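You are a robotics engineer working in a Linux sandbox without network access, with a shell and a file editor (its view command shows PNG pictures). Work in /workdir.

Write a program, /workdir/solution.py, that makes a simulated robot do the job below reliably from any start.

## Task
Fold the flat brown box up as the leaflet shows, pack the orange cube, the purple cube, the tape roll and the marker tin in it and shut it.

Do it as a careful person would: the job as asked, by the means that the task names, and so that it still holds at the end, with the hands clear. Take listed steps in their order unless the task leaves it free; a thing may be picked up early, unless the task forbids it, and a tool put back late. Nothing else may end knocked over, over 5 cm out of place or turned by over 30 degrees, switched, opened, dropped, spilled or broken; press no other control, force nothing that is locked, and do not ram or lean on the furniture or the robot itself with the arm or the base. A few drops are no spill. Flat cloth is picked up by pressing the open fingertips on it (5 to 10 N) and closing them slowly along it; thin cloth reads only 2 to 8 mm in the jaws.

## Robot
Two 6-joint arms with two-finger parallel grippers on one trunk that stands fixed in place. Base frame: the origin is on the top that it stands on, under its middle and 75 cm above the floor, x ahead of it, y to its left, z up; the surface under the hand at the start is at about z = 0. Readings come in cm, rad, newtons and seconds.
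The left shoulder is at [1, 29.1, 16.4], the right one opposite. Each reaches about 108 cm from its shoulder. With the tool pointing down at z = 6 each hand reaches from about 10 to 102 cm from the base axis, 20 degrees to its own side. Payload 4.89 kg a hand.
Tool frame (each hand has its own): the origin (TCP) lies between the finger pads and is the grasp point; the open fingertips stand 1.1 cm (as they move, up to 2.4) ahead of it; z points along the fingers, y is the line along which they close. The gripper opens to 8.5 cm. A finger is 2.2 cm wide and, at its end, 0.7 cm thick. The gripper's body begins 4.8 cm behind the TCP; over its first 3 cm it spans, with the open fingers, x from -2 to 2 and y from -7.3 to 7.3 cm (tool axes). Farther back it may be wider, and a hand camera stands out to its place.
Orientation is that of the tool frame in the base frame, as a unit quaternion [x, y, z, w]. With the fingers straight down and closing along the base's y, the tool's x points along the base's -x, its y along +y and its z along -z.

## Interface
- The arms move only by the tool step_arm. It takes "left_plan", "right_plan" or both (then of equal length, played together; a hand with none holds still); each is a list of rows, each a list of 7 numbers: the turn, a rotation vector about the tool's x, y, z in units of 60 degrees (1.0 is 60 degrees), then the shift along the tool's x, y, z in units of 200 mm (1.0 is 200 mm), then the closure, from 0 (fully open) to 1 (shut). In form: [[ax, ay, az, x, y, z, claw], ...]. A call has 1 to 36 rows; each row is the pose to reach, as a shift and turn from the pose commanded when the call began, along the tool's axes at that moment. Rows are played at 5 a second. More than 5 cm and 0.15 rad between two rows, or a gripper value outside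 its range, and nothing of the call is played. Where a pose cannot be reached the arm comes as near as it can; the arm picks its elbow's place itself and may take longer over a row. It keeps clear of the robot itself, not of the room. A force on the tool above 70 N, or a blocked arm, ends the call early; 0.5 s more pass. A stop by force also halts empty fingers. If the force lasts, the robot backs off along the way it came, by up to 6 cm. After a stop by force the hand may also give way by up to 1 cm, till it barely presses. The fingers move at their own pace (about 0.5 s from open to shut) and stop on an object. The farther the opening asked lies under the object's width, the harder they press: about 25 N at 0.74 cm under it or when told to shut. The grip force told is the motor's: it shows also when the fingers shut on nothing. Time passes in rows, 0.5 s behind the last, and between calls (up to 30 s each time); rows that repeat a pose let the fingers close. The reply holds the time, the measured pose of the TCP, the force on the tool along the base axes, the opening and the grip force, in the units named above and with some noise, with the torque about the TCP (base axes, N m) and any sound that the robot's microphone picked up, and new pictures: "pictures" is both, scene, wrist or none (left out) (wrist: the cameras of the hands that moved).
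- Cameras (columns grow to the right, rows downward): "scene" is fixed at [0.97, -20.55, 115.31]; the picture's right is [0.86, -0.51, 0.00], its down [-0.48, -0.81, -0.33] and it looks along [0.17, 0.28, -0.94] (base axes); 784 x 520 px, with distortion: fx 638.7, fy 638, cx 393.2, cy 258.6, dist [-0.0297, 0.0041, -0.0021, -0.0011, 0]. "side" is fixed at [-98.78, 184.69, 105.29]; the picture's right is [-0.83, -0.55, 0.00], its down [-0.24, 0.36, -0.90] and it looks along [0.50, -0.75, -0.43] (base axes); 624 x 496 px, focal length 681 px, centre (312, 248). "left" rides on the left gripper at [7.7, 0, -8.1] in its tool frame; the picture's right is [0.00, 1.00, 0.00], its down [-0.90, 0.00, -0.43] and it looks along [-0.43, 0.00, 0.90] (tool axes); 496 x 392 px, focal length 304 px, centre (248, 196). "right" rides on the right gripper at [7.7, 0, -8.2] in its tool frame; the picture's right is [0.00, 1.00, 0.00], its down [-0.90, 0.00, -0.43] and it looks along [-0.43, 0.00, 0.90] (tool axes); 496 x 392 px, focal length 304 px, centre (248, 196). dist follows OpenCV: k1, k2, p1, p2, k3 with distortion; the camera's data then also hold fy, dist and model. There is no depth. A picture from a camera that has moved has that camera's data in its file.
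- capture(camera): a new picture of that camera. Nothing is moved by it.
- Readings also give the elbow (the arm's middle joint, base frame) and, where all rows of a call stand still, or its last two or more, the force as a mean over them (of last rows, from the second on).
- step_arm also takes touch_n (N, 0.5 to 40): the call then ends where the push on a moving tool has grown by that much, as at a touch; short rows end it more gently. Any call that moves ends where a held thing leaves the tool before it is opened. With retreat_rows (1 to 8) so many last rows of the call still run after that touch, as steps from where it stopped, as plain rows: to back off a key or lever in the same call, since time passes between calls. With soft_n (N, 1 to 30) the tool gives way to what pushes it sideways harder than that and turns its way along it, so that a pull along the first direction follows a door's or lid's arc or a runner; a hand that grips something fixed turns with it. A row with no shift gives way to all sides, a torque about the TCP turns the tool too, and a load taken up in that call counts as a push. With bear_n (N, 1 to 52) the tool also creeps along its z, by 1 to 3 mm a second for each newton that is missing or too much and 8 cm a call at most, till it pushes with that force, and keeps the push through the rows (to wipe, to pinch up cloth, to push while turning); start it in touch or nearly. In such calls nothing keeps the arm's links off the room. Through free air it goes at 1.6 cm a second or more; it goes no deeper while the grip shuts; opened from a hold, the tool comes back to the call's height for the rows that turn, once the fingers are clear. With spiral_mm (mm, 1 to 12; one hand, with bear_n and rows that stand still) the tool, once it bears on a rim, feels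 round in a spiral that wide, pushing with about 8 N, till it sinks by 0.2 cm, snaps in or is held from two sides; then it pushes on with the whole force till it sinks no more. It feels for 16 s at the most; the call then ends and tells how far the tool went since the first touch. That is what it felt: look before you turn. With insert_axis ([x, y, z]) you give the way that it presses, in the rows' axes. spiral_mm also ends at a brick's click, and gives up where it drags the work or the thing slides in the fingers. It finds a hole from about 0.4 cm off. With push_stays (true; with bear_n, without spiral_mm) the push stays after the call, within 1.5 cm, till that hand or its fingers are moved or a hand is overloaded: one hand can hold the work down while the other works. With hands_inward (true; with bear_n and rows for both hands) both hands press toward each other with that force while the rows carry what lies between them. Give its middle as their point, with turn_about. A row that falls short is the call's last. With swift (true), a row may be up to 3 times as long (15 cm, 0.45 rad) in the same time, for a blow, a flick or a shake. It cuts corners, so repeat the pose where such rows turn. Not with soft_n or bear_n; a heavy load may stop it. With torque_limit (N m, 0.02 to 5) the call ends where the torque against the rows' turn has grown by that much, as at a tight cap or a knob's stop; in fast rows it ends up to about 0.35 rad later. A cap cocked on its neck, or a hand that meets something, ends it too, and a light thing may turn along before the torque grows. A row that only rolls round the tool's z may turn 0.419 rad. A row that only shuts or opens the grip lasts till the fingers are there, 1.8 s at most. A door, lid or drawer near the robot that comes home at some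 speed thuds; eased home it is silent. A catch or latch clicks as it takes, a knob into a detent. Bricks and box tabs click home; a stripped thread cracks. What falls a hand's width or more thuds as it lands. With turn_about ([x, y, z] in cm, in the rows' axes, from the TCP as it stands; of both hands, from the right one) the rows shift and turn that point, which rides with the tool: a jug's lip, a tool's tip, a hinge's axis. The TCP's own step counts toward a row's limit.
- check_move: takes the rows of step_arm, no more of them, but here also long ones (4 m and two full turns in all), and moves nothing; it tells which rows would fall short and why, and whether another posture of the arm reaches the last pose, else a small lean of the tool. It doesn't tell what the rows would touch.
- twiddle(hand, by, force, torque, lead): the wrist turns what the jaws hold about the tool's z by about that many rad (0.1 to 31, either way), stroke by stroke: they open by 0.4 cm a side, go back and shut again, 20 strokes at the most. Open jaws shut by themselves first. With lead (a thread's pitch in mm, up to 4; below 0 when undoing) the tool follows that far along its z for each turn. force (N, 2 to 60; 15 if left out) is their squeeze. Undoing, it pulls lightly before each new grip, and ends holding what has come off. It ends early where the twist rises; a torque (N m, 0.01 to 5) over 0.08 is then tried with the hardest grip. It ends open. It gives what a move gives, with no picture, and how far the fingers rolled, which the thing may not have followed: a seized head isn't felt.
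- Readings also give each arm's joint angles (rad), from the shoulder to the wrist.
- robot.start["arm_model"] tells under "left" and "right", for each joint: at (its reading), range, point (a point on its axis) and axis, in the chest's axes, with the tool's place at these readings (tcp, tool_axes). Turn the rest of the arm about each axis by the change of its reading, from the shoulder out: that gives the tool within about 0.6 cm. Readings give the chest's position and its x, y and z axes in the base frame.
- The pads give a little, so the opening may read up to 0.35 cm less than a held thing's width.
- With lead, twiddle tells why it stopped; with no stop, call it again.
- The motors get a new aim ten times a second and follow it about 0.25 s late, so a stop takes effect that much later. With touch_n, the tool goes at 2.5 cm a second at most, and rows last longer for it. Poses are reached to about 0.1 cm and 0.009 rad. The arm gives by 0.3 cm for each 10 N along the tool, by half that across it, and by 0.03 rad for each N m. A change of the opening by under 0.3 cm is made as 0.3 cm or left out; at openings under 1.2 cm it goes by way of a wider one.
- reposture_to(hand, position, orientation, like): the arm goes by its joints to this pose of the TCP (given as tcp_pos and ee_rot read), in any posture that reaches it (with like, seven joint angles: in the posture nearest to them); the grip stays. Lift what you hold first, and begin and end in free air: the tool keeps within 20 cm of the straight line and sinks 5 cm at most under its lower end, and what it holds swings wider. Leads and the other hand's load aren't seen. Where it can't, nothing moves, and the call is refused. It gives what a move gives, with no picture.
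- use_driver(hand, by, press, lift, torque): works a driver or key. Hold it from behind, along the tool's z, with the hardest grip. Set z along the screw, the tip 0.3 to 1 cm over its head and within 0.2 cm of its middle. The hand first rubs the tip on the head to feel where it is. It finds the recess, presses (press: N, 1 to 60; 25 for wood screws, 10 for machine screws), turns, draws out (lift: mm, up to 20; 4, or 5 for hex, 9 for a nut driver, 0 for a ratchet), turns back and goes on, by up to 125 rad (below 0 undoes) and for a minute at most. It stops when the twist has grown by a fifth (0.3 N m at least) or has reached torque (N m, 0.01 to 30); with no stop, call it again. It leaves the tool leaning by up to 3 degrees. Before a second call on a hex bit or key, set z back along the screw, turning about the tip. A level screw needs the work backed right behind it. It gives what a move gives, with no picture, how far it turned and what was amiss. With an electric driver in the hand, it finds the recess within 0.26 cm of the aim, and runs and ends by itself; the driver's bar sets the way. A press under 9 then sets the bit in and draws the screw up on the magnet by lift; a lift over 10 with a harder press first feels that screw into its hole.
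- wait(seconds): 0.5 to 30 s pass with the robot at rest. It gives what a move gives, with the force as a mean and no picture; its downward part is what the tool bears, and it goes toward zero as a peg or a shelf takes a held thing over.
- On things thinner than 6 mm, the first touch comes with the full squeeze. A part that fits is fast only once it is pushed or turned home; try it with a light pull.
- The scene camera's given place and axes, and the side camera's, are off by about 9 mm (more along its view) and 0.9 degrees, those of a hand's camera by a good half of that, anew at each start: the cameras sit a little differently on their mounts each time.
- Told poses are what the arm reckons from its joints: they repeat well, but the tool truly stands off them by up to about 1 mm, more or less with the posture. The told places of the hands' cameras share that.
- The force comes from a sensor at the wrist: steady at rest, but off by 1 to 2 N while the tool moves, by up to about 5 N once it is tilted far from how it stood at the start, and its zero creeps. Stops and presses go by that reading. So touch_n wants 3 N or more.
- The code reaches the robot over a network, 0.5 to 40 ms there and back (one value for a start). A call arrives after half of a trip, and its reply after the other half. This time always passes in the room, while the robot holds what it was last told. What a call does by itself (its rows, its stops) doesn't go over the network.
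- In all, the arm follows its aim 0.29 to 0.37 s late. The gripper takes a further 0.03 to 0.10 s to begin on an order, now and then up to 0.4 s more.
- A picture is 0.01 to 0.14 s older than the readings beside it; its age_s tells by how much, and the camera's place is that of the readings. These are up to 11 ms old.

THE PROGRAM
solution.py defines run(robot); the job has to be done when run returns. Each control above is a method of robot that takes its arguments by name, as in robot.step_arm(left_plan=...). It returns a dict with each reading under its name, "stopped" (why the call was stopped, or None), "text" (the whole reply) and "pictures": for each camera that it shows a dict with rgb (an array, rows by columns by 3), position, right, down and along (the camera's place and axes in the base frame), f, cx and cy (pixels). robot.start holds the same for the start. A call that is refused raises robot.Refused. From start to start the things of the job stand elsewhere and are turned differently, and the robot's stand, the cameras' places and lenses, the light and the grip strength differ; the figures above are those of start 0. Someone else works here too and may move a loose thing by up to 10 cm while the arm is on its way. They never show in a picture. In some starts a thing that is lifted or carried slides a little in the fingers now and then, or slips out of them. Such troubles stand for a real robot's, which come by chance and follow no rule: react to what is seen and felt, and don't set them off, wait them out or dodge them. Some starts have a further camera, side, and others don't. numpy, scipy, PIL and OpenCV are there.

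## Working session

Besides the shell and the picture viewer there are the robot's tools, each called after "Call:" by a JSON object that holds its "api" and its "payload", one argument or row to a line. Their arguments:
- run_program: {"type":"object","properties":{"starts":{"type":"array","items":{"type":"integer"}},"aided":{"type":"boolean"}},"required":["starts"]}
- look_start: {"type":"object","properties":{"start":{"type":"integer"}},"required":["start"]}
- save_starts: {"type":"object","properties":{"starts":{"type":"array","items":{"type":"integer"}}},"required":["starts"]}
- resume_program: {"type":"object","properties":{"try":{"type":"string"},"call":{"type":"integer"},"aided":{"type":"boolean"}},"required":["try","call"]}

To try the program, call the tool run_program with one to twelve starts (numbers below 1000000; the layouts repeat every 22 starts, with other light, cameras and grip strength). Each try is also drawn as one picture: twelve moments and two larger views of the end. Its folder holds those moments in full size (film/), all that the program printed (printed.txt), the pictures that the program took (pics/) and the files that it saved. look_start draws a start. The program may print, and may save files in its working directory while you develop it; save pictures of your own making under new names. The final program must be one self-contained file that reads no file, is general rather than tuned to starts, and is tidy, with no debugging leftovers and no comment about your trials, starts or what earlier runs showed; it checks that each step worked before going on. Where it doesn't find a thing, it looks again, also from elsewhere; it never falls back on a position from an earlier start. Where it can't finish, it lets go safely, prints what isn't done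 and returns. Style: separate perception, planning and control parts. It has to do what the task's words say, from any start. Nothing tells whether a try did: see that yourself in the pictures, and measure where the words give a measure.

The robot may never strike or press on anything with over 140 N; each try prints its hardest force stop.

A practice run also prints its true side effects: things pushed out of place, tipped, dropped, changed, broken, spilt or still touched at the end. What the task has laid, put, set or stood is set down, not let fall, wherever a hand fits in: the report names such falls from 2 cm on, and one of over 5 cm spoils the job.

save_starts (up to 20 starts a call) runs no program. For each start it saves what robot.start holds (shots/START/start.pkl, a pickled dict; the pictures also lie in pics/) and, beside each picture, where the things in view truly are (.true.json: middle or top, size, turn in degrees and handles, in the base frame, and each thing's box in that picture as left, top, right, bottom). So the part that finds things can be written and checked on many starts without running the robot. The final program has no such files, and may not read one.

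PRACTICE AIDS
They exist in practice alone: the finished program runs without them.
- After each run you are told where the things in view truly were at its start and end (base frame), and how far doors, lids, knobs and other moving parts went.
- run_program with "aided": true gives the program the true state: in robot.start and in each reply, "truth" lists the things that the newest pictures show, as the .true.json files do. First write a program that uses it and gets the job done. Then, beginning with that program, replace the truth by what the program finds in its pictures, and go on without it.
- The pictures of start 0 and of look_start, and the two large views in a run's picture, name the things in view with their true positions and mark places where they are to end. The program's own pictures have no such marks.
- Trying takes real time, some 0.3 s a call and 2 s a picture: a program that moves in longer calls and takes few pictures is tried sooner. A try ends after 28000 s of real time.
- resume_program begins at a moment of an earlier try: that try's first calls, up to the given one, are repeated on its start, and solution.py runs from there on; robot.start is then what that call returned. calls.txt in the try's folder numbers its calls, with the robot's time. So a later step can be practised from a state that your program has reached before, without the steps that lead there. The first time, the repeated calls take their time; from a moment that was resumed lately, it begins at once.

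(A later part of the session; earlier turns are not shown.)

View /workdir/view/a.png

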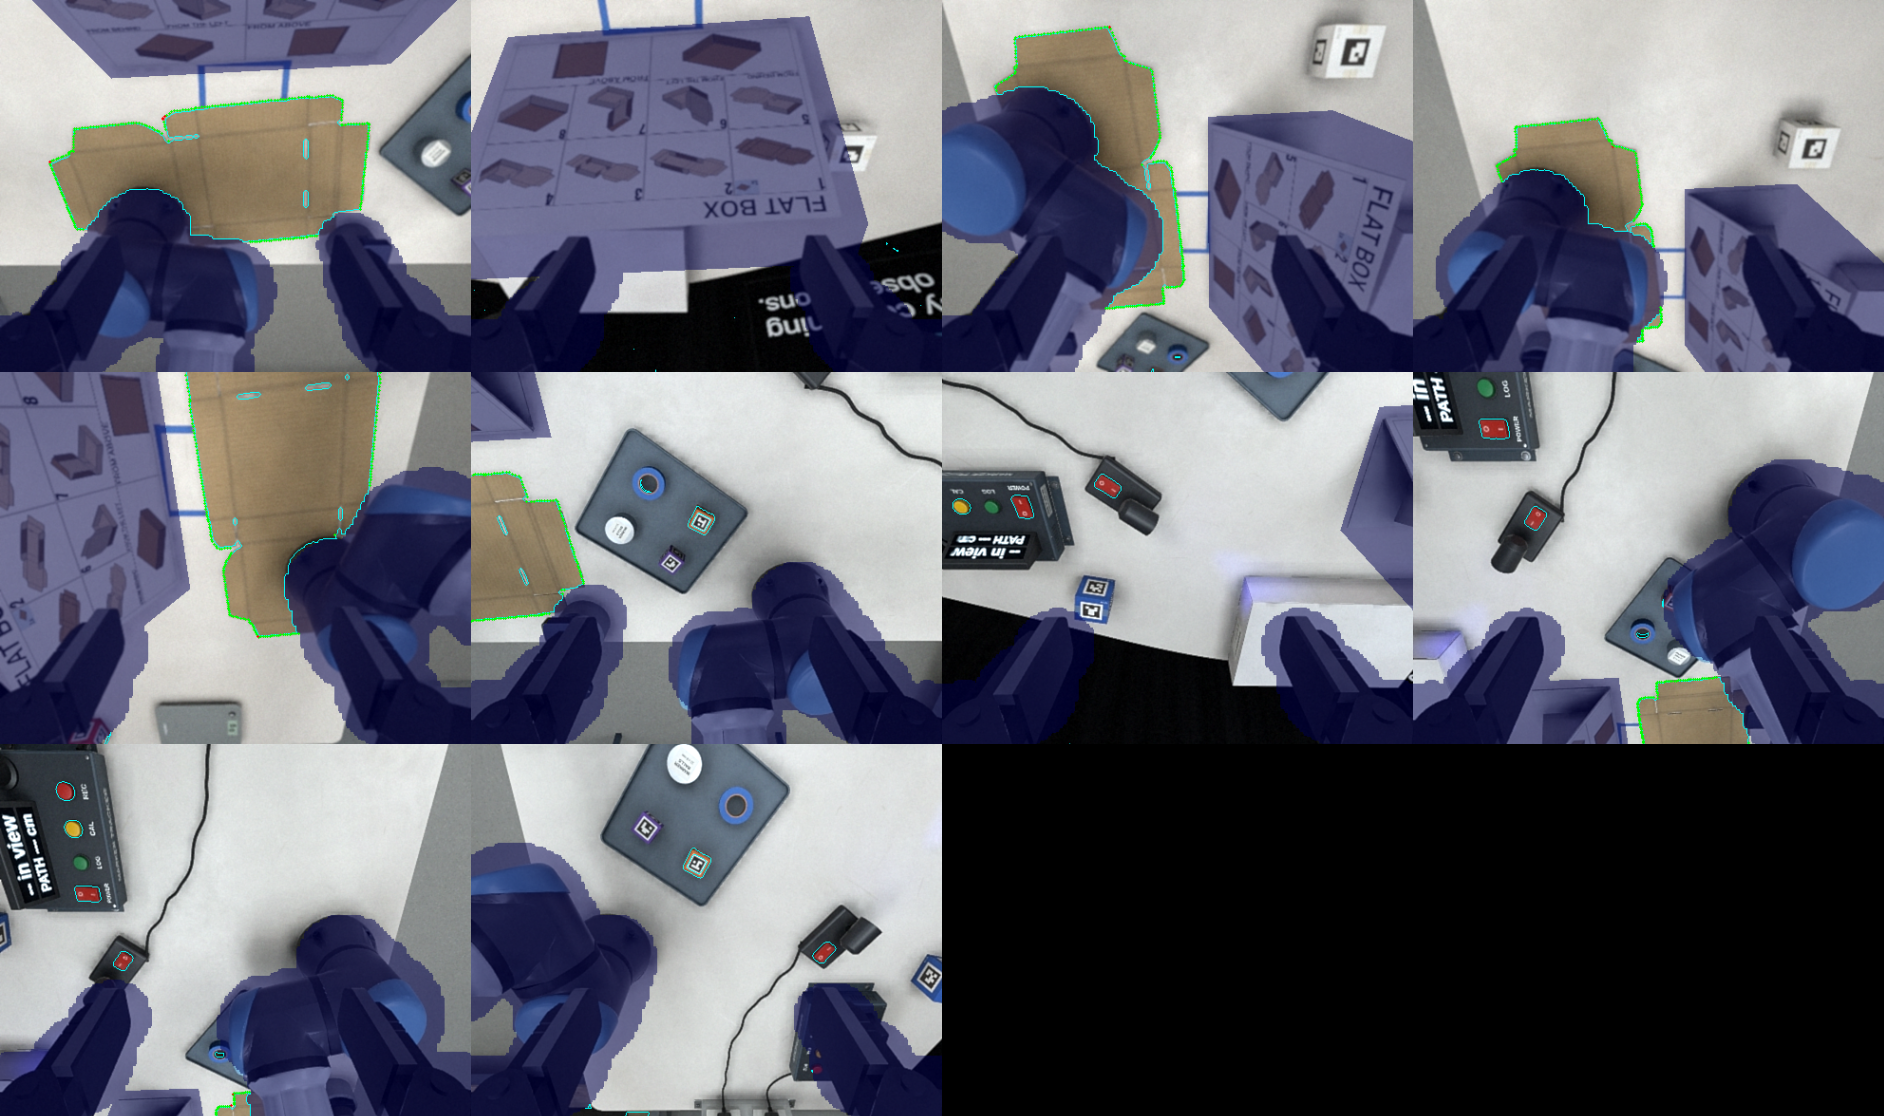

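```bash
cd /workdir; ps aux | grep -E "feas|python" | grep -v grep; ls; wc -l src/*.py dev/y_lib.py; for f in feas/*.txt; do echo "== $f"; tail -n 3 $f; done
```

```text
agent     8638  0.0  0.1   5260  4172 ?        S    08:41   0:00 sh -c for n in 0 1 2 3 4 5 6 7 8 9 10 11 12 13 14 15 16 17 18 19; do python3 dev/feas3.py $n > feas/$n.txt 2>&1; done
__pycache__
dev
feas
old
pics
runs
shots
solution.py
src
start0
view
    19 src/00_head.py
   354 src/10_geometry.py
   270 src/20_perception.py
    98 src/30_motion.py
   508 src/40_strokes.py
   142 src/50_control.py
   415 src/60_folder.py
    94 dev/y_lib.py
  1900 total
== feas/0.txt
0 8 88s Lside:l3.0 >(15,17,15) Rside:l2.7 RFE:r2.8 >(19,12,-5) RBE:l3.0 >(25,13,5) LFE:r3.0 >(12,12,45) LBE:l3.0 inner:r3.0 roll:r2.9 >(28,18,90) flap:l3.0 >(12,16,80) swing:l3.0 >(26,6,55) lid:l2.8 >(24,7,55) tape r:r2.5 marker:l2.6 orange:r2.3 purple:l2.2 shut:l1.6
== feas/1.txt
1 7 49s >(13,18,0) Rside:r3.0 >(17,17,20) Lside:l2.7 RFE:r3.0 >(19,15,5) RBE:l3.0 >(18,19,25) LFE:r3.0 >(11,15,55) LBE:l3.0 inner:r3.0 roll:r2.9 >(21,11,70) flap:l3.0 >(12,16,80) swing:l3.0 FAILED there is no place with room for the lid
== feas/2.txt
2 7 132s Rside:r3.0 >(20,15,15) Lside:l2.7 RFE:r3.0 LFE:r2.0 >(27,16,15) RBE:l3.0 >(12,14,55) LBE:l2.9 inner:r3.0 roll:l3.0 flap:l2.0 >(12,16,80) swing:l3.0 >(29,21,100) lid:l1.1 >(26,20,95) tape r:r2.3 marker:r2.4 orange:r2.5 >(24,9,60) purple:l2.5 shut:l1.6
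== feas/3.txt
3 3 147s Rside:l2.7 >(20,20,95) Lside:r2.7 LFE:r3.0 >(20,17,90) RFE:l3.0 >(11,13,50) LBE:l3.0 FAILED there is no place with room for the right back ear
== feas/4.txt
```

```bash
cd /workdir; cat src/00_head.py src/10_geometry.py
```

```text
"""Fold the flat box as its leaflet shows, pack the four goods in it and shut it.

Parts: geometry, models, perception, planning, control, and the job's steps.
Lengths are in cm, forces in N, joint angles in rad and all other angles in degrees.
"""
import re
from collections import namedtuple
from contextlib import suppress
from dataclasses import dataclass, field, replace
from functools import lru_cache
from itertools import product

import cv2
import numpy as np
from scipy import ndimage, optimize, sparse
from scipy.sparse.csgraph import dijkstra
from scipy.spatial.transform import Rotation


# ======================================================================================
# Geometry
# ======================================================================================
X, Y, Z = np.eye(3)
HANDS = ("left", "right")


class Failed(Exception):
    """A step of the job did not work."""


class FellShort(Failed):
    """The robot did not take a hand all the way to a pose."""


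def other(hand):
    return HANDS[hand == "left"]


def unit(v):
    v = np.asarray(v, float)
    return v / np.linalg.norm(v, axis=-1, keepdims=True)


def wrap(deg, period=360.0):
    return (deg + period / 2) % period - period / 2


def heading(deg):
    return np.array([np.cos(np.radians(deg)), np.sin(np.radians(deg)), 0.0])


def turn(axis, deg):
    """Rotation matrix about a unit axis."""
    k = np.array([[0, -axis[2], axis[1]], [axis[2], 0, -axis[0]], [-axis[1], axis[0], 0]], float)
    a = np.radians(deg)
    return np.eye(3) + np.sin(a) * k + (1 - np.cos(a)) * k @ k


def pose(p=(0, 0, 0), R=np.eye(3)):
    T = np.eye(4)
    T[:3, :3], T[:3, 3] = R, p
    return T


def planar(x, y, yaw):
    return pose((x, y, 0), turn(Z, yaw))


def yaw_of(T):
    return np.degrees(np.arctan2(T[1, 0], T[0, 0]))


def hinge(point, axis, deg):
    R = turn(axis, deg)
    return pose(point - R @ point, R)


def apply(T, points):
    return np.asarray(points, float) @ T[:3, :3].T + T[:3, 3]


def apply_all(Ts, points):
    """The points under each of several transforms."""
    return points @ np.swapaxes(Ts[..., :3, :3], -1, -2) + Ts[..., None, :3, 3]


def shifted(T, by):
    T = np.array(T)
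    T[..., :3, 3] += by
    return T


def blend(A, B, share):
    """The pose that lies this share of the way from A to B."""
    spin = Rotation.from_matrix(A[:3, :3].T @ B[:3, :3]).as_rotvec()
    return pose(A[:3, 3] + share * (B - A)[:3, 3], A[:3, :3] @ Rotation.from_rotvec(share * spin).as_matrix())


def gap(A, B):
    """Distance (cm) and angle (rad) between two poses."""
    cos = (np.trace(A[:3, :3].T @ B[:3, :3]) - 1) / 2
    return np.linalg.norm((A - B)[:3, 3]), np.arccos(np.clip(cos, -1, 1))


def upright(facing, lean=0.0, toward=0.0):
    """Fingers down, the hand camera on the side `facing`, the wrist leaning to the side `toward`."""
    return turn(heading(toward + 90), lean) @ turn(Z, facing) @ np.diag([1.0, -1.0, -1.0])


# ======================================================================================
# Models: the arms
# ======================================================================================
MIRROR = {"left": -1.0, "right": 1.0}
SHOULDER = {"left": np.array([6.0, 42.0, 16.4]), "right": np.array([6.0, -42.0, 16.4])}
UPPER_ARM, FOREARM, WRIST_LINK, TOOL_LENGTH = 42.5, 39.2, 10.0, 24.2
SHOULDER_OUT, ELBOW_IN, WRIST_OUT = 13.8, 13.1, 12.7
JOINT_LOW = np.array([-2.9, -1.6, 0.3, -1.1, 0.35, -3.03])
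JOINT_HIGH = np.array([2.9, 1.9, 2.76, 4.7, 2.8, 3.03])
FULL_OPENING = 8.5


def opening(claw):
    return FULL_OPENING * (1 - claw)


def claw_for(width):
    return float(np.clip(1 - width / FULL_OPENING, 0, 1))


def tip_ahead(claw):
    """How far the fingertips stand ahead of the TCP."""
    return np.interp(claw, [0, 0.25, 0.5, 0.75, 1], [1.1, 1.7, 2.12, 2.33, 2.36])


def at_tip(point, R, claw=1.0, finger=0):
    """The TCP pose that puts the end of one finger (+1, -1), or the middle of both (0), at a point."""
    offset = [0, finger * (opening(claw) / 2 + 0.35), tip_ahead(claw)]
    return pose(np.asarray(point, float) - R @ offset, R)


def joints_for(hand, poses):
    """Joint angles for TCP poses (elbow up, wrist not flipped); NaN where there are none."""
    s, side_step = MIRROR[hand], SHOULDER_OUT - ELBOW_IN + WRIST_OUT
    x, t = poses[..., :3, 0], poses[..., :3, 2]
    r = poses[..., :3, 3] - TOOL_LENGTH * t - SHOULDER[hand]
    dot = lambda a, b: (a * b).sum(-1)
    with np.errstate(invalid="ignore"):
        phi = np.arctan2(r[..., 1], r[..., 0]) - s * np.arcsin(side_step / np.hypot(r[..., 0], r[..., 1]))
        phi = (phi + np.pi) % (2 * np.pi) - np.pi
        u = np.stack([np.cos(phi), np.sin(phi), 0 * phi], -1)
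        psi = np.arctan2(-dot(t, u), -t[..., 2])
        d = u * np.cos(psi)[..., None] - Z * np.sin(psi)[..., None]
        out, up = dot(r, u) - WRIST_LINK * np.cos(psi), r[..., 2] + WRIST_LINK * np.sin(psi)
        elbow = np.arccos((out ** 2 + up ** 2 - UPPER_ARM ** 2 - FOREARM ** 2) / (2 * UPPER_ARM * FOREARM))
        lift = np.arctan2(out, up) - np.arctan2(FOREARM * np.sin(elbow), UPPER_ARM + FOREARM * np.cos(elbow))
        bend = np.arccos(s * (t[..., 1] * u[..., 0] - t[..., 0] * u[..., 1]))
        roll = s * np.arctan2(dot(np.cross(-d, x), t), dot(-d, x))
    return np.stack([s * phi, lift, elbow, lift + elbow - psi, bend, roll], -1)


def arm_frame(hand, q):
    """The vectors that the arm's links run along: shoulder point, up, the joints' common axis, upper
    arm, forearm, wrist link, and the tool's x, y and z."""
    s = MIRROR[hand]
    sin, cos = (lambda a: np.sin(a)[..., None]), (lambda a: np.cos(a)[..., None])
    phi, fore, psi = s * q[..., 0], q[..., 1] + q[..., 2], q[..., 1] + q[..., 2] - q[..., 3]
    u, a = X * cos(phi) + Y * sin(phi), s * (Y * cos(phi) - X * sin(phi))
    d = u * cos(psi) - Z * sin(psi)
    t = a * cos(q[..., 4]) - (u * sin(psi) + Z * cos(psi)) * sin(q[..., 4])
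    x = -d * cos(q[..., 5]) - s * np.cross(t, d) * sin(q[..., 5])
    return np.stack([SHOULDER[hand] + 0 * u, Z + 0 * u, a, u * sin(q[..., 1]) + Z * cos(q[..., 1]),
                     u * sin(fore) + Z * cos(fore), d, x, np.cross(t, x), t], -2)


TCP_MIX = np.array([1, 0, SHOULDER_OUT - ELBOW_IN + WRIST_OUT, UPPER_ARM, FOREARM, WRIST_LINK, 0, 0, TOOL_LENGTH])


def tcp_for(hand, q):
    frame = arm_frame(hand, q)
    T = np.zeros(q.shape[:-1] + (4, 4))
    T[..., :3, :3], T[..., :3, 3], T[..., 3, 3] = np.swapaxes(frame[..., 6:, :], -1, -2), TCP_MIX @ frame, 1
    return T


@lru_cache(None)
def ball_model(claw):
    """The arm as balls: their middles as mixes of arm_frame's vectors, their radii and their parts."""
    inner, wrist = SHOULDER_OUT - ELBOW_IN, TCP_MIX[2]
    balls = [("base", 7.0, 1, z, 0, 0, 0, 0, 0, 0, 0) for z in (-11, -5, 1)]
    balls += [("shoulder", 6.0, 1, 0, a, 0, 0, 0, 0, 0, 0) for a in (7, 11.5, 15.8)]
    balls += [("upper", 5.0, 1, 0, SHOULDER_OUT, h, 0, 0, 0, 0, 0) for h in np.linspace(6, 38, 8)]
    balls += [("elbow", 5.7, 1, 0, a, UPPER_ARM, 0, 0, 0, 0, 0) for a in (2.5, 8.5, 14.5)]
    balls += [("fore", 4.0, 1, 0, inner, UPPER_ARM, h, 0, 0, 0, 0) for h in np.linspace(5, 35, 8)]
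    balls += [("wrist", 4.1, 1, 0, inner + a, UPPER_ARM, FOREARM, 0, 0, 0, 0) for a in (-2, 2, 6, 10)]
    balls += [("wrist", 4.1, 1, 0, wrist, UPPER_ARM, FOREARM, d, 0, 0, 0) for d in (-1, 3, 7, 11)]
    balls += [("wrist", 4.1, 1, 0, wrist, UPPER_ARM, FOREARM, WRIST_LINK, 0, 0, t) for t in (-2, 4)]
    half, tip, knuckle = opening(claw) / 2, tip_ahead(claw), 6.0 - claw
    hand = [("hand", 3.9, 0, 0, z) for z in (-16.5, -13.3, -10.3)]
    hand += [("hand", 1.9, 8.2, 0, -9.2), ("hand", 1.0, 5.5, 0, -10.5), ("hand", 1.9, -3.7, 0, -9.2),
             ("hand", 2.0, 0, 0, -6.6)]
    for s in (1, -1):
        hand += [("hand", 1.8, 0, s * knuckle, -6.6), ("hand", 2.0, 0, s * 2.8, -6.6),
                 ("hand", 1.6, 0, s * (half + 1.8 + knuckle) / 2, (tip - 11.8) / 2),
                 ("link", 1.6, 0, s * (half + 1.6), tip - 5.2),
                 ("pad", 1.1, 0, s * (half + 0.5), tip - 2.9), ("pad", 1.0, 0, s * (half + 0.4), tip - 1.0)]
    balls += [(part, r, *TCP_MIX[:6], x, y, TOOL_LENGTH + z) for part, r, x, y, z in hand]
    return np.array([b[2:] for b in balls], float), np.array([b[1] for b in balls]), np.array([b[0] for b in balls])


RADII, PARTS = ball_model(0.0)[1:]
HEAVY = np.isin(PARTS, ("base", "shoulder", "upper"))
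GRIPPER = np.isin(PARTS, ("hand", "link", "pad"))
GUARD = RADII + 2.0 * HEAVY + 0.5 * np.isin(PARTS, ("upper", "wrist"))  # the robot keeps this far from its own heavy links


def balls_of(hand, q, claw):
    return ball_model(round(float(claw), 2))[0] @ arm_frame(hand, q)


def gripper_balls(poses, claw):
    return apply_all(poses, ball_model(round(float(claw), 2))[0][GRIPPER, 6:] - TOOL_LENGTH * Z)


def ball_gaps(A, ra, B, rb):
    """The least gap between two sets of balls; leading axes broadcast."""
    A, B = A.astype(np.float32), B.astype(np.float32)
    gaps = A @ np.swapaxes(-2 * B, -1, -2)
    gaps += (A * A).sum(-1)[..., :, None]
    gaps += (B * B).sum(-1)[..., None, :] + 0.01
    np.sqrt(gaps, out=gaps)
    gaps -= (ra[:, None] + rb).astype(np.float32)
    return gaps.min((-1, -2))


POST = [((-0.5, 0, 0), (-0.5, 0, 1), 5.4), ((-9, 0, 9), (2.5, 0, 9), 3.0), ((0, 0, 10), (-24, 0, 100), 2.6)]
FEET = {hand: SHOULDER[hand] + np.outer([-11, -5, 1], Z) for hand in HANDS}
TABLE_REAR = -5.0  # the table reaches at least as far back as the post's foot


def footprints(foot_radius):
    """The post's foot, its bracket and the arms' feet, as rods."""
    return [POST[0], ((-9, 0, 0.5), (2.5, 0, 0.5), 3.0)] + [(foot[0] - 9 * Z, foot[2], foot_radius) for foot in FEET.values()]


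def rod_distance(points, rods):
    """Distance to the nearest of some round rods (two ends and a radius each)."""
    distances = []
    for a, b, radius in rods:
        offset, axis = points - np.array(a), np.subtract(b, a)
        offset = offset - np.clip(offset @ axis / (axis @ axis), 0, 1)[..., None] * axis
        distances.append(np.sqrt(np.einsum("...i,...i", offset, offset)) - radius)
    return np.min(distances, axis=0)


# ======================================================================================
# Models: the box, in its own frame (x to its right, y toward the lid, z up from the table)
# ======================================================================================
CARD = 0.3


def mirrored(half):
    return list(half) + [(-x, y) for x, y in reversed(half)]


def box_panels():
    """Each panel's parent, a point on its crease, the crease's axis and its outline when flat."""
    panels = {
        "floor": (None, (0, 0), X, mirrored([(9.4, -9.9), (9.4, 9.9)])),
        "front": ("floor", (0, -9.9), -X, mirrored([(9.4, -14.9), (9.4, -9.9)])),
        "rim": ("front", (0, -14.9), -X, mirrored([(9.05, -15.55), (9.05, -14.9)])),
        "inner": ("rim", (0, -15.55), -X, mirrored([(8.8, -20.35), (9.05, -15.55)])),
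        "back": ("floor", (0, 9.9), X, mirrored([(9.25, 9.9), (9.25, 15.0)])),
        "lid": ("back", (0, 15.0), X, mirrored([(8.85, 15.0), (8.85, 33.7)])),
        "flap": ("lid", (0, 33.7), X, mirrored([(8.4, 33.7), (7.35, 37.75)])),
    }
    for s, name in ((1, "right"), (-1, "left")):
        flip = lambda points, sy=1: [(s * x, sy * y) for x, y in points]
        ear = [(9.65, 9.55), (14.25, 9.55), (14.25, 13.6), (13.3, 15.4), (9.65, 15.4)]
        wing = [(8.85, 15.3), (10.05, 15.8), (11.05, 16.8), (12.05, 18.3), (12.9, 20.0), (12.9, 31.1), (8.85, 32.8)]
        panels[name + " side"] = ("floor", (9.4 * s, 0), -s * Y, flip([(9.4, -9.7), (14.4, -9.7), (14.4, 9.7), (9.4, 9.7)]))
        panels[name + " front ear"] = (name + " side", (0, -9.55), -X, flip(ear, -1))
        panels[name + " back ear"] = (name + " side", (0, 9.55), X, flip(ear))
        panels[name + " wing"] = ("lid", (8.85 * s, 0), -s * Y, flip(wing))
    return {name: Panel(parent, np.array([*point, CARD / 2]), axis, np.array(outline))
            for name, (parent, point, axis, outline) in panels.items()}


Panel = namedtuple("Panel", "parent point axis outline")
PANELS = box_panels()


def panel_frame(name, angles):
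    """The transform from the flat blank to where this panel is with the creases at these angles."""
    panel = PANELS[name]
    if panel.parent is None:
        return np.eye(4)
    return panel_frame(panel.parent, angles) @ hinge(panel.point, panel.axis, angles.get(name, 0.0))


def raised_blocks(angles):
    """The panels that are off the table, as blocks: (pose of the middle, half sizes)."""
    blocks = {}
    for name, panel in PANELS.items():
        low, high, frame = panel.outline.min(0), panel.outline.max(0), panel_frame(name, angles)
        if not np.allclose(frame, np.eye(4), atol=0.1):
            blocks[name] = frame @ pose([*(low + high) / 2, CARD / 2]), np.array([*(high - low) / 2, CARD / 2])
    return blocks


def edge_points(outline, spacing, z):
    """Points along a closed outline."""
    corners = np.column_stack([outline, np.full(len(outline), z)])
    return np.concatenate([np.linspace(a, b, int(np.linalg.norm(b - a) / spacing) + 1, endpoint=False)
                           for a, b in zip(corners, np.roll(corners, -1, 0))])


def box_points(angles):
    return np.concatenate([apply(panel_frame(name, angles), edge_points(panel.outline, 1.2, CARD / 2))
                           for name, panel in PANELS.items()])


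def block_distance(points, block):
    T, half = block
    over = np.abs((points - T[..., None, :3, 3]) @ T[..., :3, :3]) - half
    outside = np.maximum(over, 0)
    return np.sqrt(np.einsum("...i,...i", outside, outside)) + np.minimum(over.max(-1), 0)


def blocks_distance(points, blocks):
    distance = np.full(points.shape[:-1], 99.0)
    for block in blocks:
        distance = np.minimum(distance, block_distance(points, block))
    return distance


# The leaflet's stand, in its own frame: x from the middle of its foot away from the reader.
LEAFLET_WIDTH, LEAFLET_DEPTH, LEAFLET_HEIGHT = 42.0, 19.3, 26.5
LEAFLET_UP, LEAFLET_FACE = turn(Y, 30) @ Z, turn(Y, 30) @ -X
LEAFLET_SOLID = np.concatenate([edge_points(np.array([(x0, -22.5), (x0, 22.5), (x1, 22.5), (x1, -22.5)]), 4.0, z)
                                for z, x0, x1 in ((0, -1.0, 20.3), (27.5, 14.5, 20.3))])
TRAY_SIZE, TRAY_FLOOR, TRAY_RIM = np.array([21.0, 24.0]), 0.4, 1.3

# A good's frame has its origin under its middle. `period` is the turn after which it looks the same.
Good = namedtuple("Good", "width height radius period")
GOODS = {"orange cube": Good(3.4, 3.4, 2.3, 90), "purple cube": Good(3.4, 3.4, 2.3, 90),
         "tape roll": Good(5.0, 1.9, 2.6, 30), "marker tin": Good(4.9, 2.9, 2.5, 30)}


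def leaflet_distance(points, leaflet):
    local = (points - leaflet[:3, 3]) @ leaflet[:3, :3]
    section = np.maximum.reduce([local @ LEAFLET_FACE, -local[..., 0], local[..., 0] - LEAFLET_DEPTH,
                                 local[..., 2] - LEAFLET_HEIGHT])
    beside = np.abs(local[..., 1]) - LEAFLET_WIDTH / 2
    return np.hypot(np.maximum(section, 0), np.maximum(beside, 0)) + np.minimum(np.maximum(section, beside), 0)




def tray_distance(points, tray):
    """Distance to the tray's rim."""
    local = np.abs((points - tray[:3, 3]) @ tray[:3, :3])
    aside = np.abs((local[..., :2] - TRAY_SIZE / 2 + 0.3).max(-1)) - 0.3
    return np.hypot(np.maximum(aside, 0), np.maximum(local[..., 2] - TRAY_RIM, 0))


def goods_distance(points, goods):
    """Distance to the nearest of some goods, given as their poses by name."""
    distance = np.full(points.shape[:-1], 99.0)
    for name, T in goods.items():
        offset = points - T[:3, 3]
        aside, above = np.hypot(offset[..., 0], offset[..., 1]) - GOODS[name].radius, offset[..., 2] - GOODS[name].height
        distance = np.minimum(distance, np.where(above > 0, np.hypot(np.maximum(aside, 0), above), aside))
    return distance
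```

```bash
cd /workdir; cat src/20_perception.py
```

```text
# ======================================================================================
# Perception: pictures
# ======================================================================================
POST_BALLS = np.concatenate([np.linspace([*a, radius], [*b, radius], 2 + int(np.linalg.norm(np.subtract(b, a)) / 2.5))
                             for a, b, radius in POST])


def hidden_by(eye, points, balls, radii):
    """Which points lie behind some ball as seen from each eye."""
    rays, offsets = points - eye[..., None, :], balls - eye[..., None, :]
    lengths = np.linalg.norm(rays, axis=-1)[..., None]
    along = rays @ np.swapaxes(offsets, -1, -2) / lengths
    aside = (offsets ** 2).sum(-1)[..., None, :] - along ** 2
    return ((aside < radii ** 2) & (along > 2.5) & (along < lengths)).any(-1)


def grown(mask, pixels):
    """A mask grown, or shrunk, by so many pixels."""
    disc = cv2.getStructuringElement(cv2.MORPH_ELLIPSE, (2 * abs(pixels) + 1,) * 2)
    return (cv2.dilate if pixels > 0 else cv2.erode)(mask.astype(np.uint8), disc) > 0


class Sight:
    """A picture from a hand's camera: its pose, its colours against the table's, and what the robot hides."""

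    def __init__(self, hand, picture, mount, arm_balls, neutral=None):
        self.hand, rgb = hand, picture["rgb"]
        self.pose = pose(picture["position"], np.column_stack([picture[k] for k in ("right", "down", "along")])) @ mount
        self.f, self.centre = picture["f"], np.array([picture["cx"], picture["cy"]], np.float32)
        if picture.get("dist") is not None:
            lens = lambda fy: np.array([[self.f, 0, self.centre[0]], [0, fy, self.centre[1]], [0, 0, 1]])
            rgb = cv2.undistort(rgb, lens(picture["fy"]), np.array(picture["dist"], float), None, lens(self.f))
        self.hidden = self.robot_mask(rgb.shape[:2], arm_balls)
        red, green, blue = np.moveaxis(np.log(cv2.GaussianBlur(rgb.astype(np.float32), (0, 0), 0.8) + 4), -1, 0)
        light, tints = (red + green + blue) / 3, np.array([red - blue, green - (red + blue) / 2])
        white = np.percentile(light[~self.hidden], 85)
        self.neutral = np.median(tints[:, ~self.hidden & (light > white - 0.1)], 1) if neutral is None else neutral
        self.light, (self.warmth, self.greenness) = light - white, tints - self.neutral[:, None, None]

    def robot_mask(self, shape, arm_balls):
        rows, columns = np.mgrid[1.5:shape[0]:4, 1.5:shape[1]:4]
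        rays = np.stack([columns - self.centre[0], rows - self.centre[1], self.f + 0 * rows], -1).reshape(-1, 3)
        balls = np.concatenate([*arm_balls, POST_BALLS[:, :3]])
        radii = np.concatenate([RADII + 0.3 + 0.7 * ~GRIPPER] * len(arm_balls) + [POST_BALLS[:, 3] + 1.0])
        mask = hidden_by(self.pose[:3, 3], apply(self.pose, rays), balls, radii).reshape(rows.shape)
        return grown(cv2.resize(mask.astype(np.uint8), shape[::-1], interpolation=cv2.INTER_NEAREST), 4)

    def local(self, points):
        return (points - self.pose[:3, 3]) @ self.pose[:3, :3]

    def pixels(self, local):
        return local[..., :2] * (self.f / np.maximum(local[..., 2:], 0.5)) + self.centre

    def read(self, image, pixels):
        """The image's values at some pixels; zero beyond its border."""
        padded, at = np.pad(image, 1), np.clip(pixels + 1.5, 0, np.add(image.shape[::-1], 1)).astype(int)
        return padded[at[..., 1], at[..., 0]]

    def shadow(self, solids):
        """The mask that some convex solids cover, each given by points on its edges."""
        mask = np.zeros(self.hidden.shape, np.uint8)
        for points in map(self.local, solids):
            points = points[points[:, 2] > 2]
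            if len(points) > 2:
                cv2.fillConvexPoly(mask, cv2.convexHull((4 * self.pixels(points)).round().astype(np.int32)), 1, shift=2)
        return mask > 0

    def evidence(self, mask, unknown=False):
        """+1 where the mask holds, -1 where it does not, and 0 where that cannot be seen."""
        return (2 * mask.astype(np.float32) - 1) * ~(self.hidden | unknown)


# ======================================================================================
# Perception: finding things by their colours
# ======================================================================================
# A pattern is a set of points on and around a thing, each with a sign: whether its colour shows there.
Pattern = namedtuple("Pattern", "points signs colour")


def ring(radii, z, count, square=False):
    """Points on an ellipse or a rectangle."""
    around = np.array([heading(deg)[:2] for deg in np.linspace(0, 360, count, endpoint=False)])
    around = np.clip(around * 1.5, -1, 1) if square else around
    return np.column_stack([around * radii, np.full(count, z)])


def pattern(on, off, colour):
    on, off = np.concatenate(on), np.concatenate(off)
    return Pattern(np.concatenate([on, off]), np.repeat([1 / len(on), -1 / len(off)], [len(on), len(off)]) / 2, colour)


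def leaflet_pattern():
    """The leaflet's four pictures in full brown."""
    board = np.array([-Y, LEAFLET_UP, LEAFLET_FACE])
    prints = [(-9.8, 4.7, 5.2, 3.3), (10.5, 4.5, 3.8, 3.7), (-15.1, 21.6, 4.0, 1.5), (15.6, 14.3, 4.0, 2.1)]
    rings = lambda wider: [(ring(np.add(half, wider), 0, 12) + [u, v, 0]) @ board for u, v, *half in prints]
    return pattern(rings(-1.0), rings(1.2), lambda sight: sight.warmth > 0.3)


def cube_pattern(colour):
    return pattern([ring(1.55, 3.4, 24, True)], [ring(1.0, 3.4, 16, True), ring(2.2, 3.4, 8, True)], colour)


PATTERNS = {
    "leaflet": leaflet_pattern(),
    "tray": pattern([ring(TRAY_SIZE / 2 - 1.2, 0.8, 36, True)], [ring(TRAY_SIZE / 2 + 1.5, 0.8, 36, True)],
                    lambda sight: (sight.warmth < -0.12) & (sight.light < -0.4)),
    "orange cube": cube_pattern(lambda sight: sight.warmth - 2 * sight.greenness > 0.8),
    "purple cube": cube_pattern(lambda sight: (sight.greenness < -0.17) & (sight.warmth < 0.1)),
    "tape roll": pattern([ring(2.1, 1.9, 16), ring(1.8, 1.9, 16)], [ring(1.1, 1.9, 16), ring(3.0, 1.9, 16)],
                         lambda sight: sight.warmth < -0.6),
    "marker tin": pattern([ring(2.1, 2.9, 16), ring(1.4, 2.9, 16)], [ring(2.9, 2.9, 16), ring(3.4, 2.9, 16)],
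                          lambda sight: (sight.light > -0.5) & (np.abs(sight.warmth) < 0.17)),
}


def lattice_scores(sights, images, points, signs, frame, axes):
    """How well signed points agree with the sights' evidence in each pose of a lattice (x, y, yaw) about a frame."""
    offsets = np.stack(np.meshgrid(axes[0], axes[1], [0], indexing="ij"), -1).reshape(-1, 1, 3)
    scores = np.zeros((len(offsets), len(axes[2])))
    for (sight, image), (k, yaw) in product(zip(sights, images), enumerate(axes[2])):
        turned = sight.local(apply(frame, points @ turn(Z, yaw).T)).astype(np.float32)
        scores[:, k] += sight.read(image, sight.pixels(turned + (offsets @ sight.pose[:3, :3]).astype(np.float32))) @ signs
    return scores.reshape([len(axis) for axis in axes])


def best_poses(sights, images, points, signs, frame, spans, steps, count=1):
    """The poses at the highest peaks of those scores."""
    axes = [step * np.arange(-(span // step), span // step + 1) for span, step in zip(spans, steps)]
    scores = lattice_scores(sights, images, points, signs, frame, axes)
    peaks = np.argwhere(scores == ndimage.maximum_filter(scores, 5))
    peaks = peaks[np.argsort(-scores[tuple(peaks.T)], kind="stable")[:count]]
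    return [shifted(frame, [axes[0][i], axes[1][j], 0]) @ planar(0, 0, axes[2][k]) for i, j, k in peaks]


def find_pattern(sights, name, frame, spans, steps):
    """The pose of a thing near a frame, and how well it matches (up to 1) in the sights that show it."""
    points, signs, colour = PATTERNS[name]
    images, best = [sight.evidence(colour(sight)) for sight in sights], (None, -1.0)
    soft = lambda cm: [cv2.GaussianBlur(image, (0, 0), cm * sight.f / sight.pose[2, 3]) for sight, image in zip(sights, images)]
    for rough in best_poses(sights, soft(steps[0] / 4), points, signs, frame, spans, steps, 3):
        fine = best_poses(sights, soft(steps[0] / 4), points, signs, rough, np.minimum(spans, steps), np.divide(steps, 5))[0]
        values = np.array([sight.read(image, sight.pixels(sight.local(apply(fine, points)))) for sight, image in zip(sights, images)])
        seen = np.abs(values) @ np.abs(signs)
        match = (values @ signs)[seen > 0.6].sum() / max(seen[seen > 0.6].sum(), 0.8)
        best = max(best, (fine, match), key=lambda entry: entry[1])
    return best


# ======================================================================================
# Perception: the box, by its outline against the table
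# ======================================================================================
SLABS = {name: np.concatenate([edge_points(panel.outline, 3.0, z) for z in (0, CARD)]) for name, panel in PANELS.items()}
Outline = namedtuple("Outline", "sight evidence distance")
Fit = namedtuple("Fit", "box angles mounts agreement length overlap")


def lineage(name):
    return [name] + lineage(PANELS[name].parent) if name else []


def card_outline(sight, leaflet):
    """Where a sight shows card, and each pixel's signed distance from the card's edge."""
    card = grown(grown(sight.warmth > 0.17, 1), -1)
    unknown = sight.hidden | (sight.shadow([apply(leaflet, LEAFLET_SOLID)]) if leaflet is not None else False)
    card = card[tuple(ndimage.distance_transform_edt(unknown, return_distances=False, return_indices=True))]
    depth = lambda mask: np.clip(cv2.distanceTransform(mask.astype(np.uint8), cv2.DIST_L2, 5) - 0.5, 0, 300)
    return Outline(sight, sight.evidence(card, unknown), cv2.GaussianBlur(depth(~card) - depth(card), (0, 0), 1.0))


def rim_misfits(outline, slabs):
    """Points on the model's outline in a sight: their places, their panels' numbers, the normals of the planes
    that graze them from the camera, how far they lie outside the card that is seen, and a pixel's size there."""
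    sight, edges = outline.sight, [np.zeros((0, 7))]
    for number, corners in enumerate(map(sight.local, slabs)):
        corners = corners[corners[:, 2] > 2]
        if len(corners) > 2:
            hull = corners[cv2.convexHull(sight.pixels(corners).astype(np.float32), returnPoints=False)[:, 0]]
            edges.append(np.column_stack([hull, np.roll(hull, -1, 0) - hull, np.full(len(hull), number)]))
    starts, sides, panels = np.split(np.concatenate(edges), [3, 6], 1)
    planes, counts = np.cross(sides, starts), (np.linalg.norm(sides, axis=1) / 0.5).round().astype(int)
    planes /= np.linalg.norm(planes[:, :2], axis=1, keepdims=True) + 1e-9
    edge = np.repeat(np.arange(len(starts)), counts)
    points = starts[edge] + sides[edge] * ((np.arange(len(edge)) - (np.cumsum(counts) - counts)[edge] + 0.5) / counts[edge])[:, None]
    kept = np.ones(len(edge), bool)
    for probes, depth in ((points, 0.03), (points + 0.5 * planes[edge] * [1, 1, 0], 0.0)):
        kept &= sight.read(outline.evidence, sight.pixels(probes)) != 0
        kept &= (np.maximum.reduceat(probes @ planes.T, np.unique(panels, return_index=True)[1], 1) > -depth).all(1)
    points, edge, scale = points[kept], edge[kept], points[kept, 2] / sight.f
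    misfits = ndimage.map_coordinates(outline.distance, sight.pixels(points).T[::-1], order=1, mode="nearest") * scale
    return apply(sight.pose, points), panels[edge, 0].astype(int), planes[edge] @ sight.pose[:3, :3].T, misfits, scale


def fit_box(outlines, box, angles, spreads, sway=10.0, loose_mounts=False):
    """Fits the box's outline to what is seen. Its pose may change by about `sway`, the creases in `spreads` by
    about so many degrees, and the hand cameras' mounts if they are loose. The card's edge may seem a little off."""
    names, told = list(spreads), [outline.sight.pose for outline in outlines]
    carried = np.array([[name in lineage(panel) for name in names] for panel in PANELS], float)
    priors = np.array([sway, sway, 3 * sway, 0.7, *spreads.values()] + [0.5 if loose_mounts else 1e-6] * 12)
    x, rad = np.zeros(len(priors)), np.pi / 180
    for reach in (3.0, 3.0, 2.0, 1.5, 1.0, 0.7, 0.5, 0.4, 0.3, 0.25, 0.2, 0.2, 0.2):
        placed = shifted(box, [*x[:2], 0]) @ planar(0, 0, x[2])
        bent = {**angles, **{name: angles[name] + change for name, change in zip(names, x[4:])}}
        mounts = {hand: pose(m[:3], Rotation.from_rotvec(rad * m[3:]).as_matrix()) for hand, m in zip(HANDS, x[-12:].reshape(2, 6))}
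        frames = {name: placed @ panel_frame(name, bent) for name in PANELS}
        slabs, rows, misfits = [apply(frames[name], SLABS[name]) for name in PANELS], [], []
        for outline, start in zip(outlines, told):
            eye = outline.sight.pose = start @ mounts[outline.sight.hand]
            points, panels, normals, misfit, scale = rim_misfits(outline, slabs)
            about = lambda point: rad * np.cross(points - point, normals)
            creases = [about(apply(frames[name], PANELS[name].point)) @ frames[name][:3, :3] @ PANELS[name].axis for name in names]
            camera = -np.column_stack([normals @ eye[:3, :3], about(eye[:3, 3]) @ eye[:3, :3]])
            rows.append(np.column_stack([normals[:, :2], about(placed[:3, 3])[:, 2], scale,
                                         np.reshape(creases, (len(names), len(points))).T * carried[panels],
                                         *(camera * (outline.sight.hand == hand) for hand in HANDS)]))
            misfits.append(misfit + scale * x[3])
        rows, misfits = np.concatenate(rows), np.concatenate(misfits)
        weighted = rows.T / (1 + (misfits / reach) ** 2) ** 2 / max(0.3, reach) ** 2
        x -= np.linalg.solve(weighted @ rows + np.diag(priors ** -2), weighted @ misfits + x / priors ** 2)
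    overlap = sum(outline.evidence[outline.sight.shadow(slabs)].sum() for outline in outlines)
    for outline, start in zip(outlines, told):
        outline.sight.pose = start
    card = sum((outline.evidence > 0).sum() for outline in outlines)
    return Fit(placed, bent, mounts, (np.abs(misfits) < 0.35).sum() / max(len(misfits), 1), len(misfits) / 2, overlap / max(card, 1))


def box_candidates(outlines, angles, frame, spans, count):
    """Poses near a frame in which the box would cover much of the card that is seen."""
    points = np.concatenate([apply(panel_frame(name, angles), edge_points(middle + share * (panel.outline - middle), 5.0, CARD))
                             for name, panel in PANELS.items() for middle in [panel.outline.mean(0)]
                             for share in ((0.85, 0.4) if name in ("floor", "lid") else (0.6,))])
    return best_poses([outline.sight for outline in outlines], [outline.evidence for outline in outlines],
                      points, np.ones(len(points)), frame, spans, (2, 2, 8), count)


# ======================================================================================
# Perception: whatever else stands on the table
# ======================================================================================
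class Clutter:
    """A map of the table's taken cells. What stands on them counts as `height` tall."""
    XS, YS = np.arange(-20.0, 100), np.arange(-110.0, 110)

    def __init__(self, taken, height):
        self.height, self.distances = height, np.minimum(ndimage.distance_transform_edt(~taken), 99.0) - 0.5

    def distance(self, points):
        cells = np.moveaxis(points[..., :2] - [self.XS[0], self.YS[0]], -1, 0).reshape(2, -1)
        aside = ndimage.map_coordinates(self.distances, cells, order=1, mode="nearest").reshape(points.shape[:-1])
        above = points[..., 2] - self.height
        return np.where(above > 0, np.hypot(np.maximum(aside, 0), above), aside)


GROUND = np.stack(np.meshgrid(Clutter.XS, Clutter.YS, [0.0], indexing="ij"), -1)[:, :, 0]


def find_clutter(sights, known):
    """Maps the places that sharp edges enclose in most sights of them. `known` are solids that explain theirs."""
    taken, seen = np.zeros((2, *GROUND.shape[:2]))
    for sight in sights:
        light = cv2.GaussianBlur(np.maximum(sight.light, -1.5), (0, 0), 1.2)
        unknown = sight.hidden | grown(sight.shadow(known), 9)
        tape = grown((sight.warmth < -0.6) & (sight.light > -1.2), 7)
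        things = ((np.hypot(*np.gradient(light)) > 0.035) | (light < -1.3)) & ~unknown & ~tape
        things = ndimage.binary_fill_holes(grown(things, 5))
        local = sight.local(GROUND)
        weight = sight.read(~unknown, sight.pixels(local)) * (sight.pose[2, 3] / np.linalg.norm(local, axis=-1)) ** 4
        taken, seen = taken + weight * sight.read(things, sight.pixels(local)), seen + weight
    return Clutter((taken > 0.6 * seen) & (seen > 0.05) & (GROUND[..., 0] > TABLE_REAR + 3), 9.0)
```

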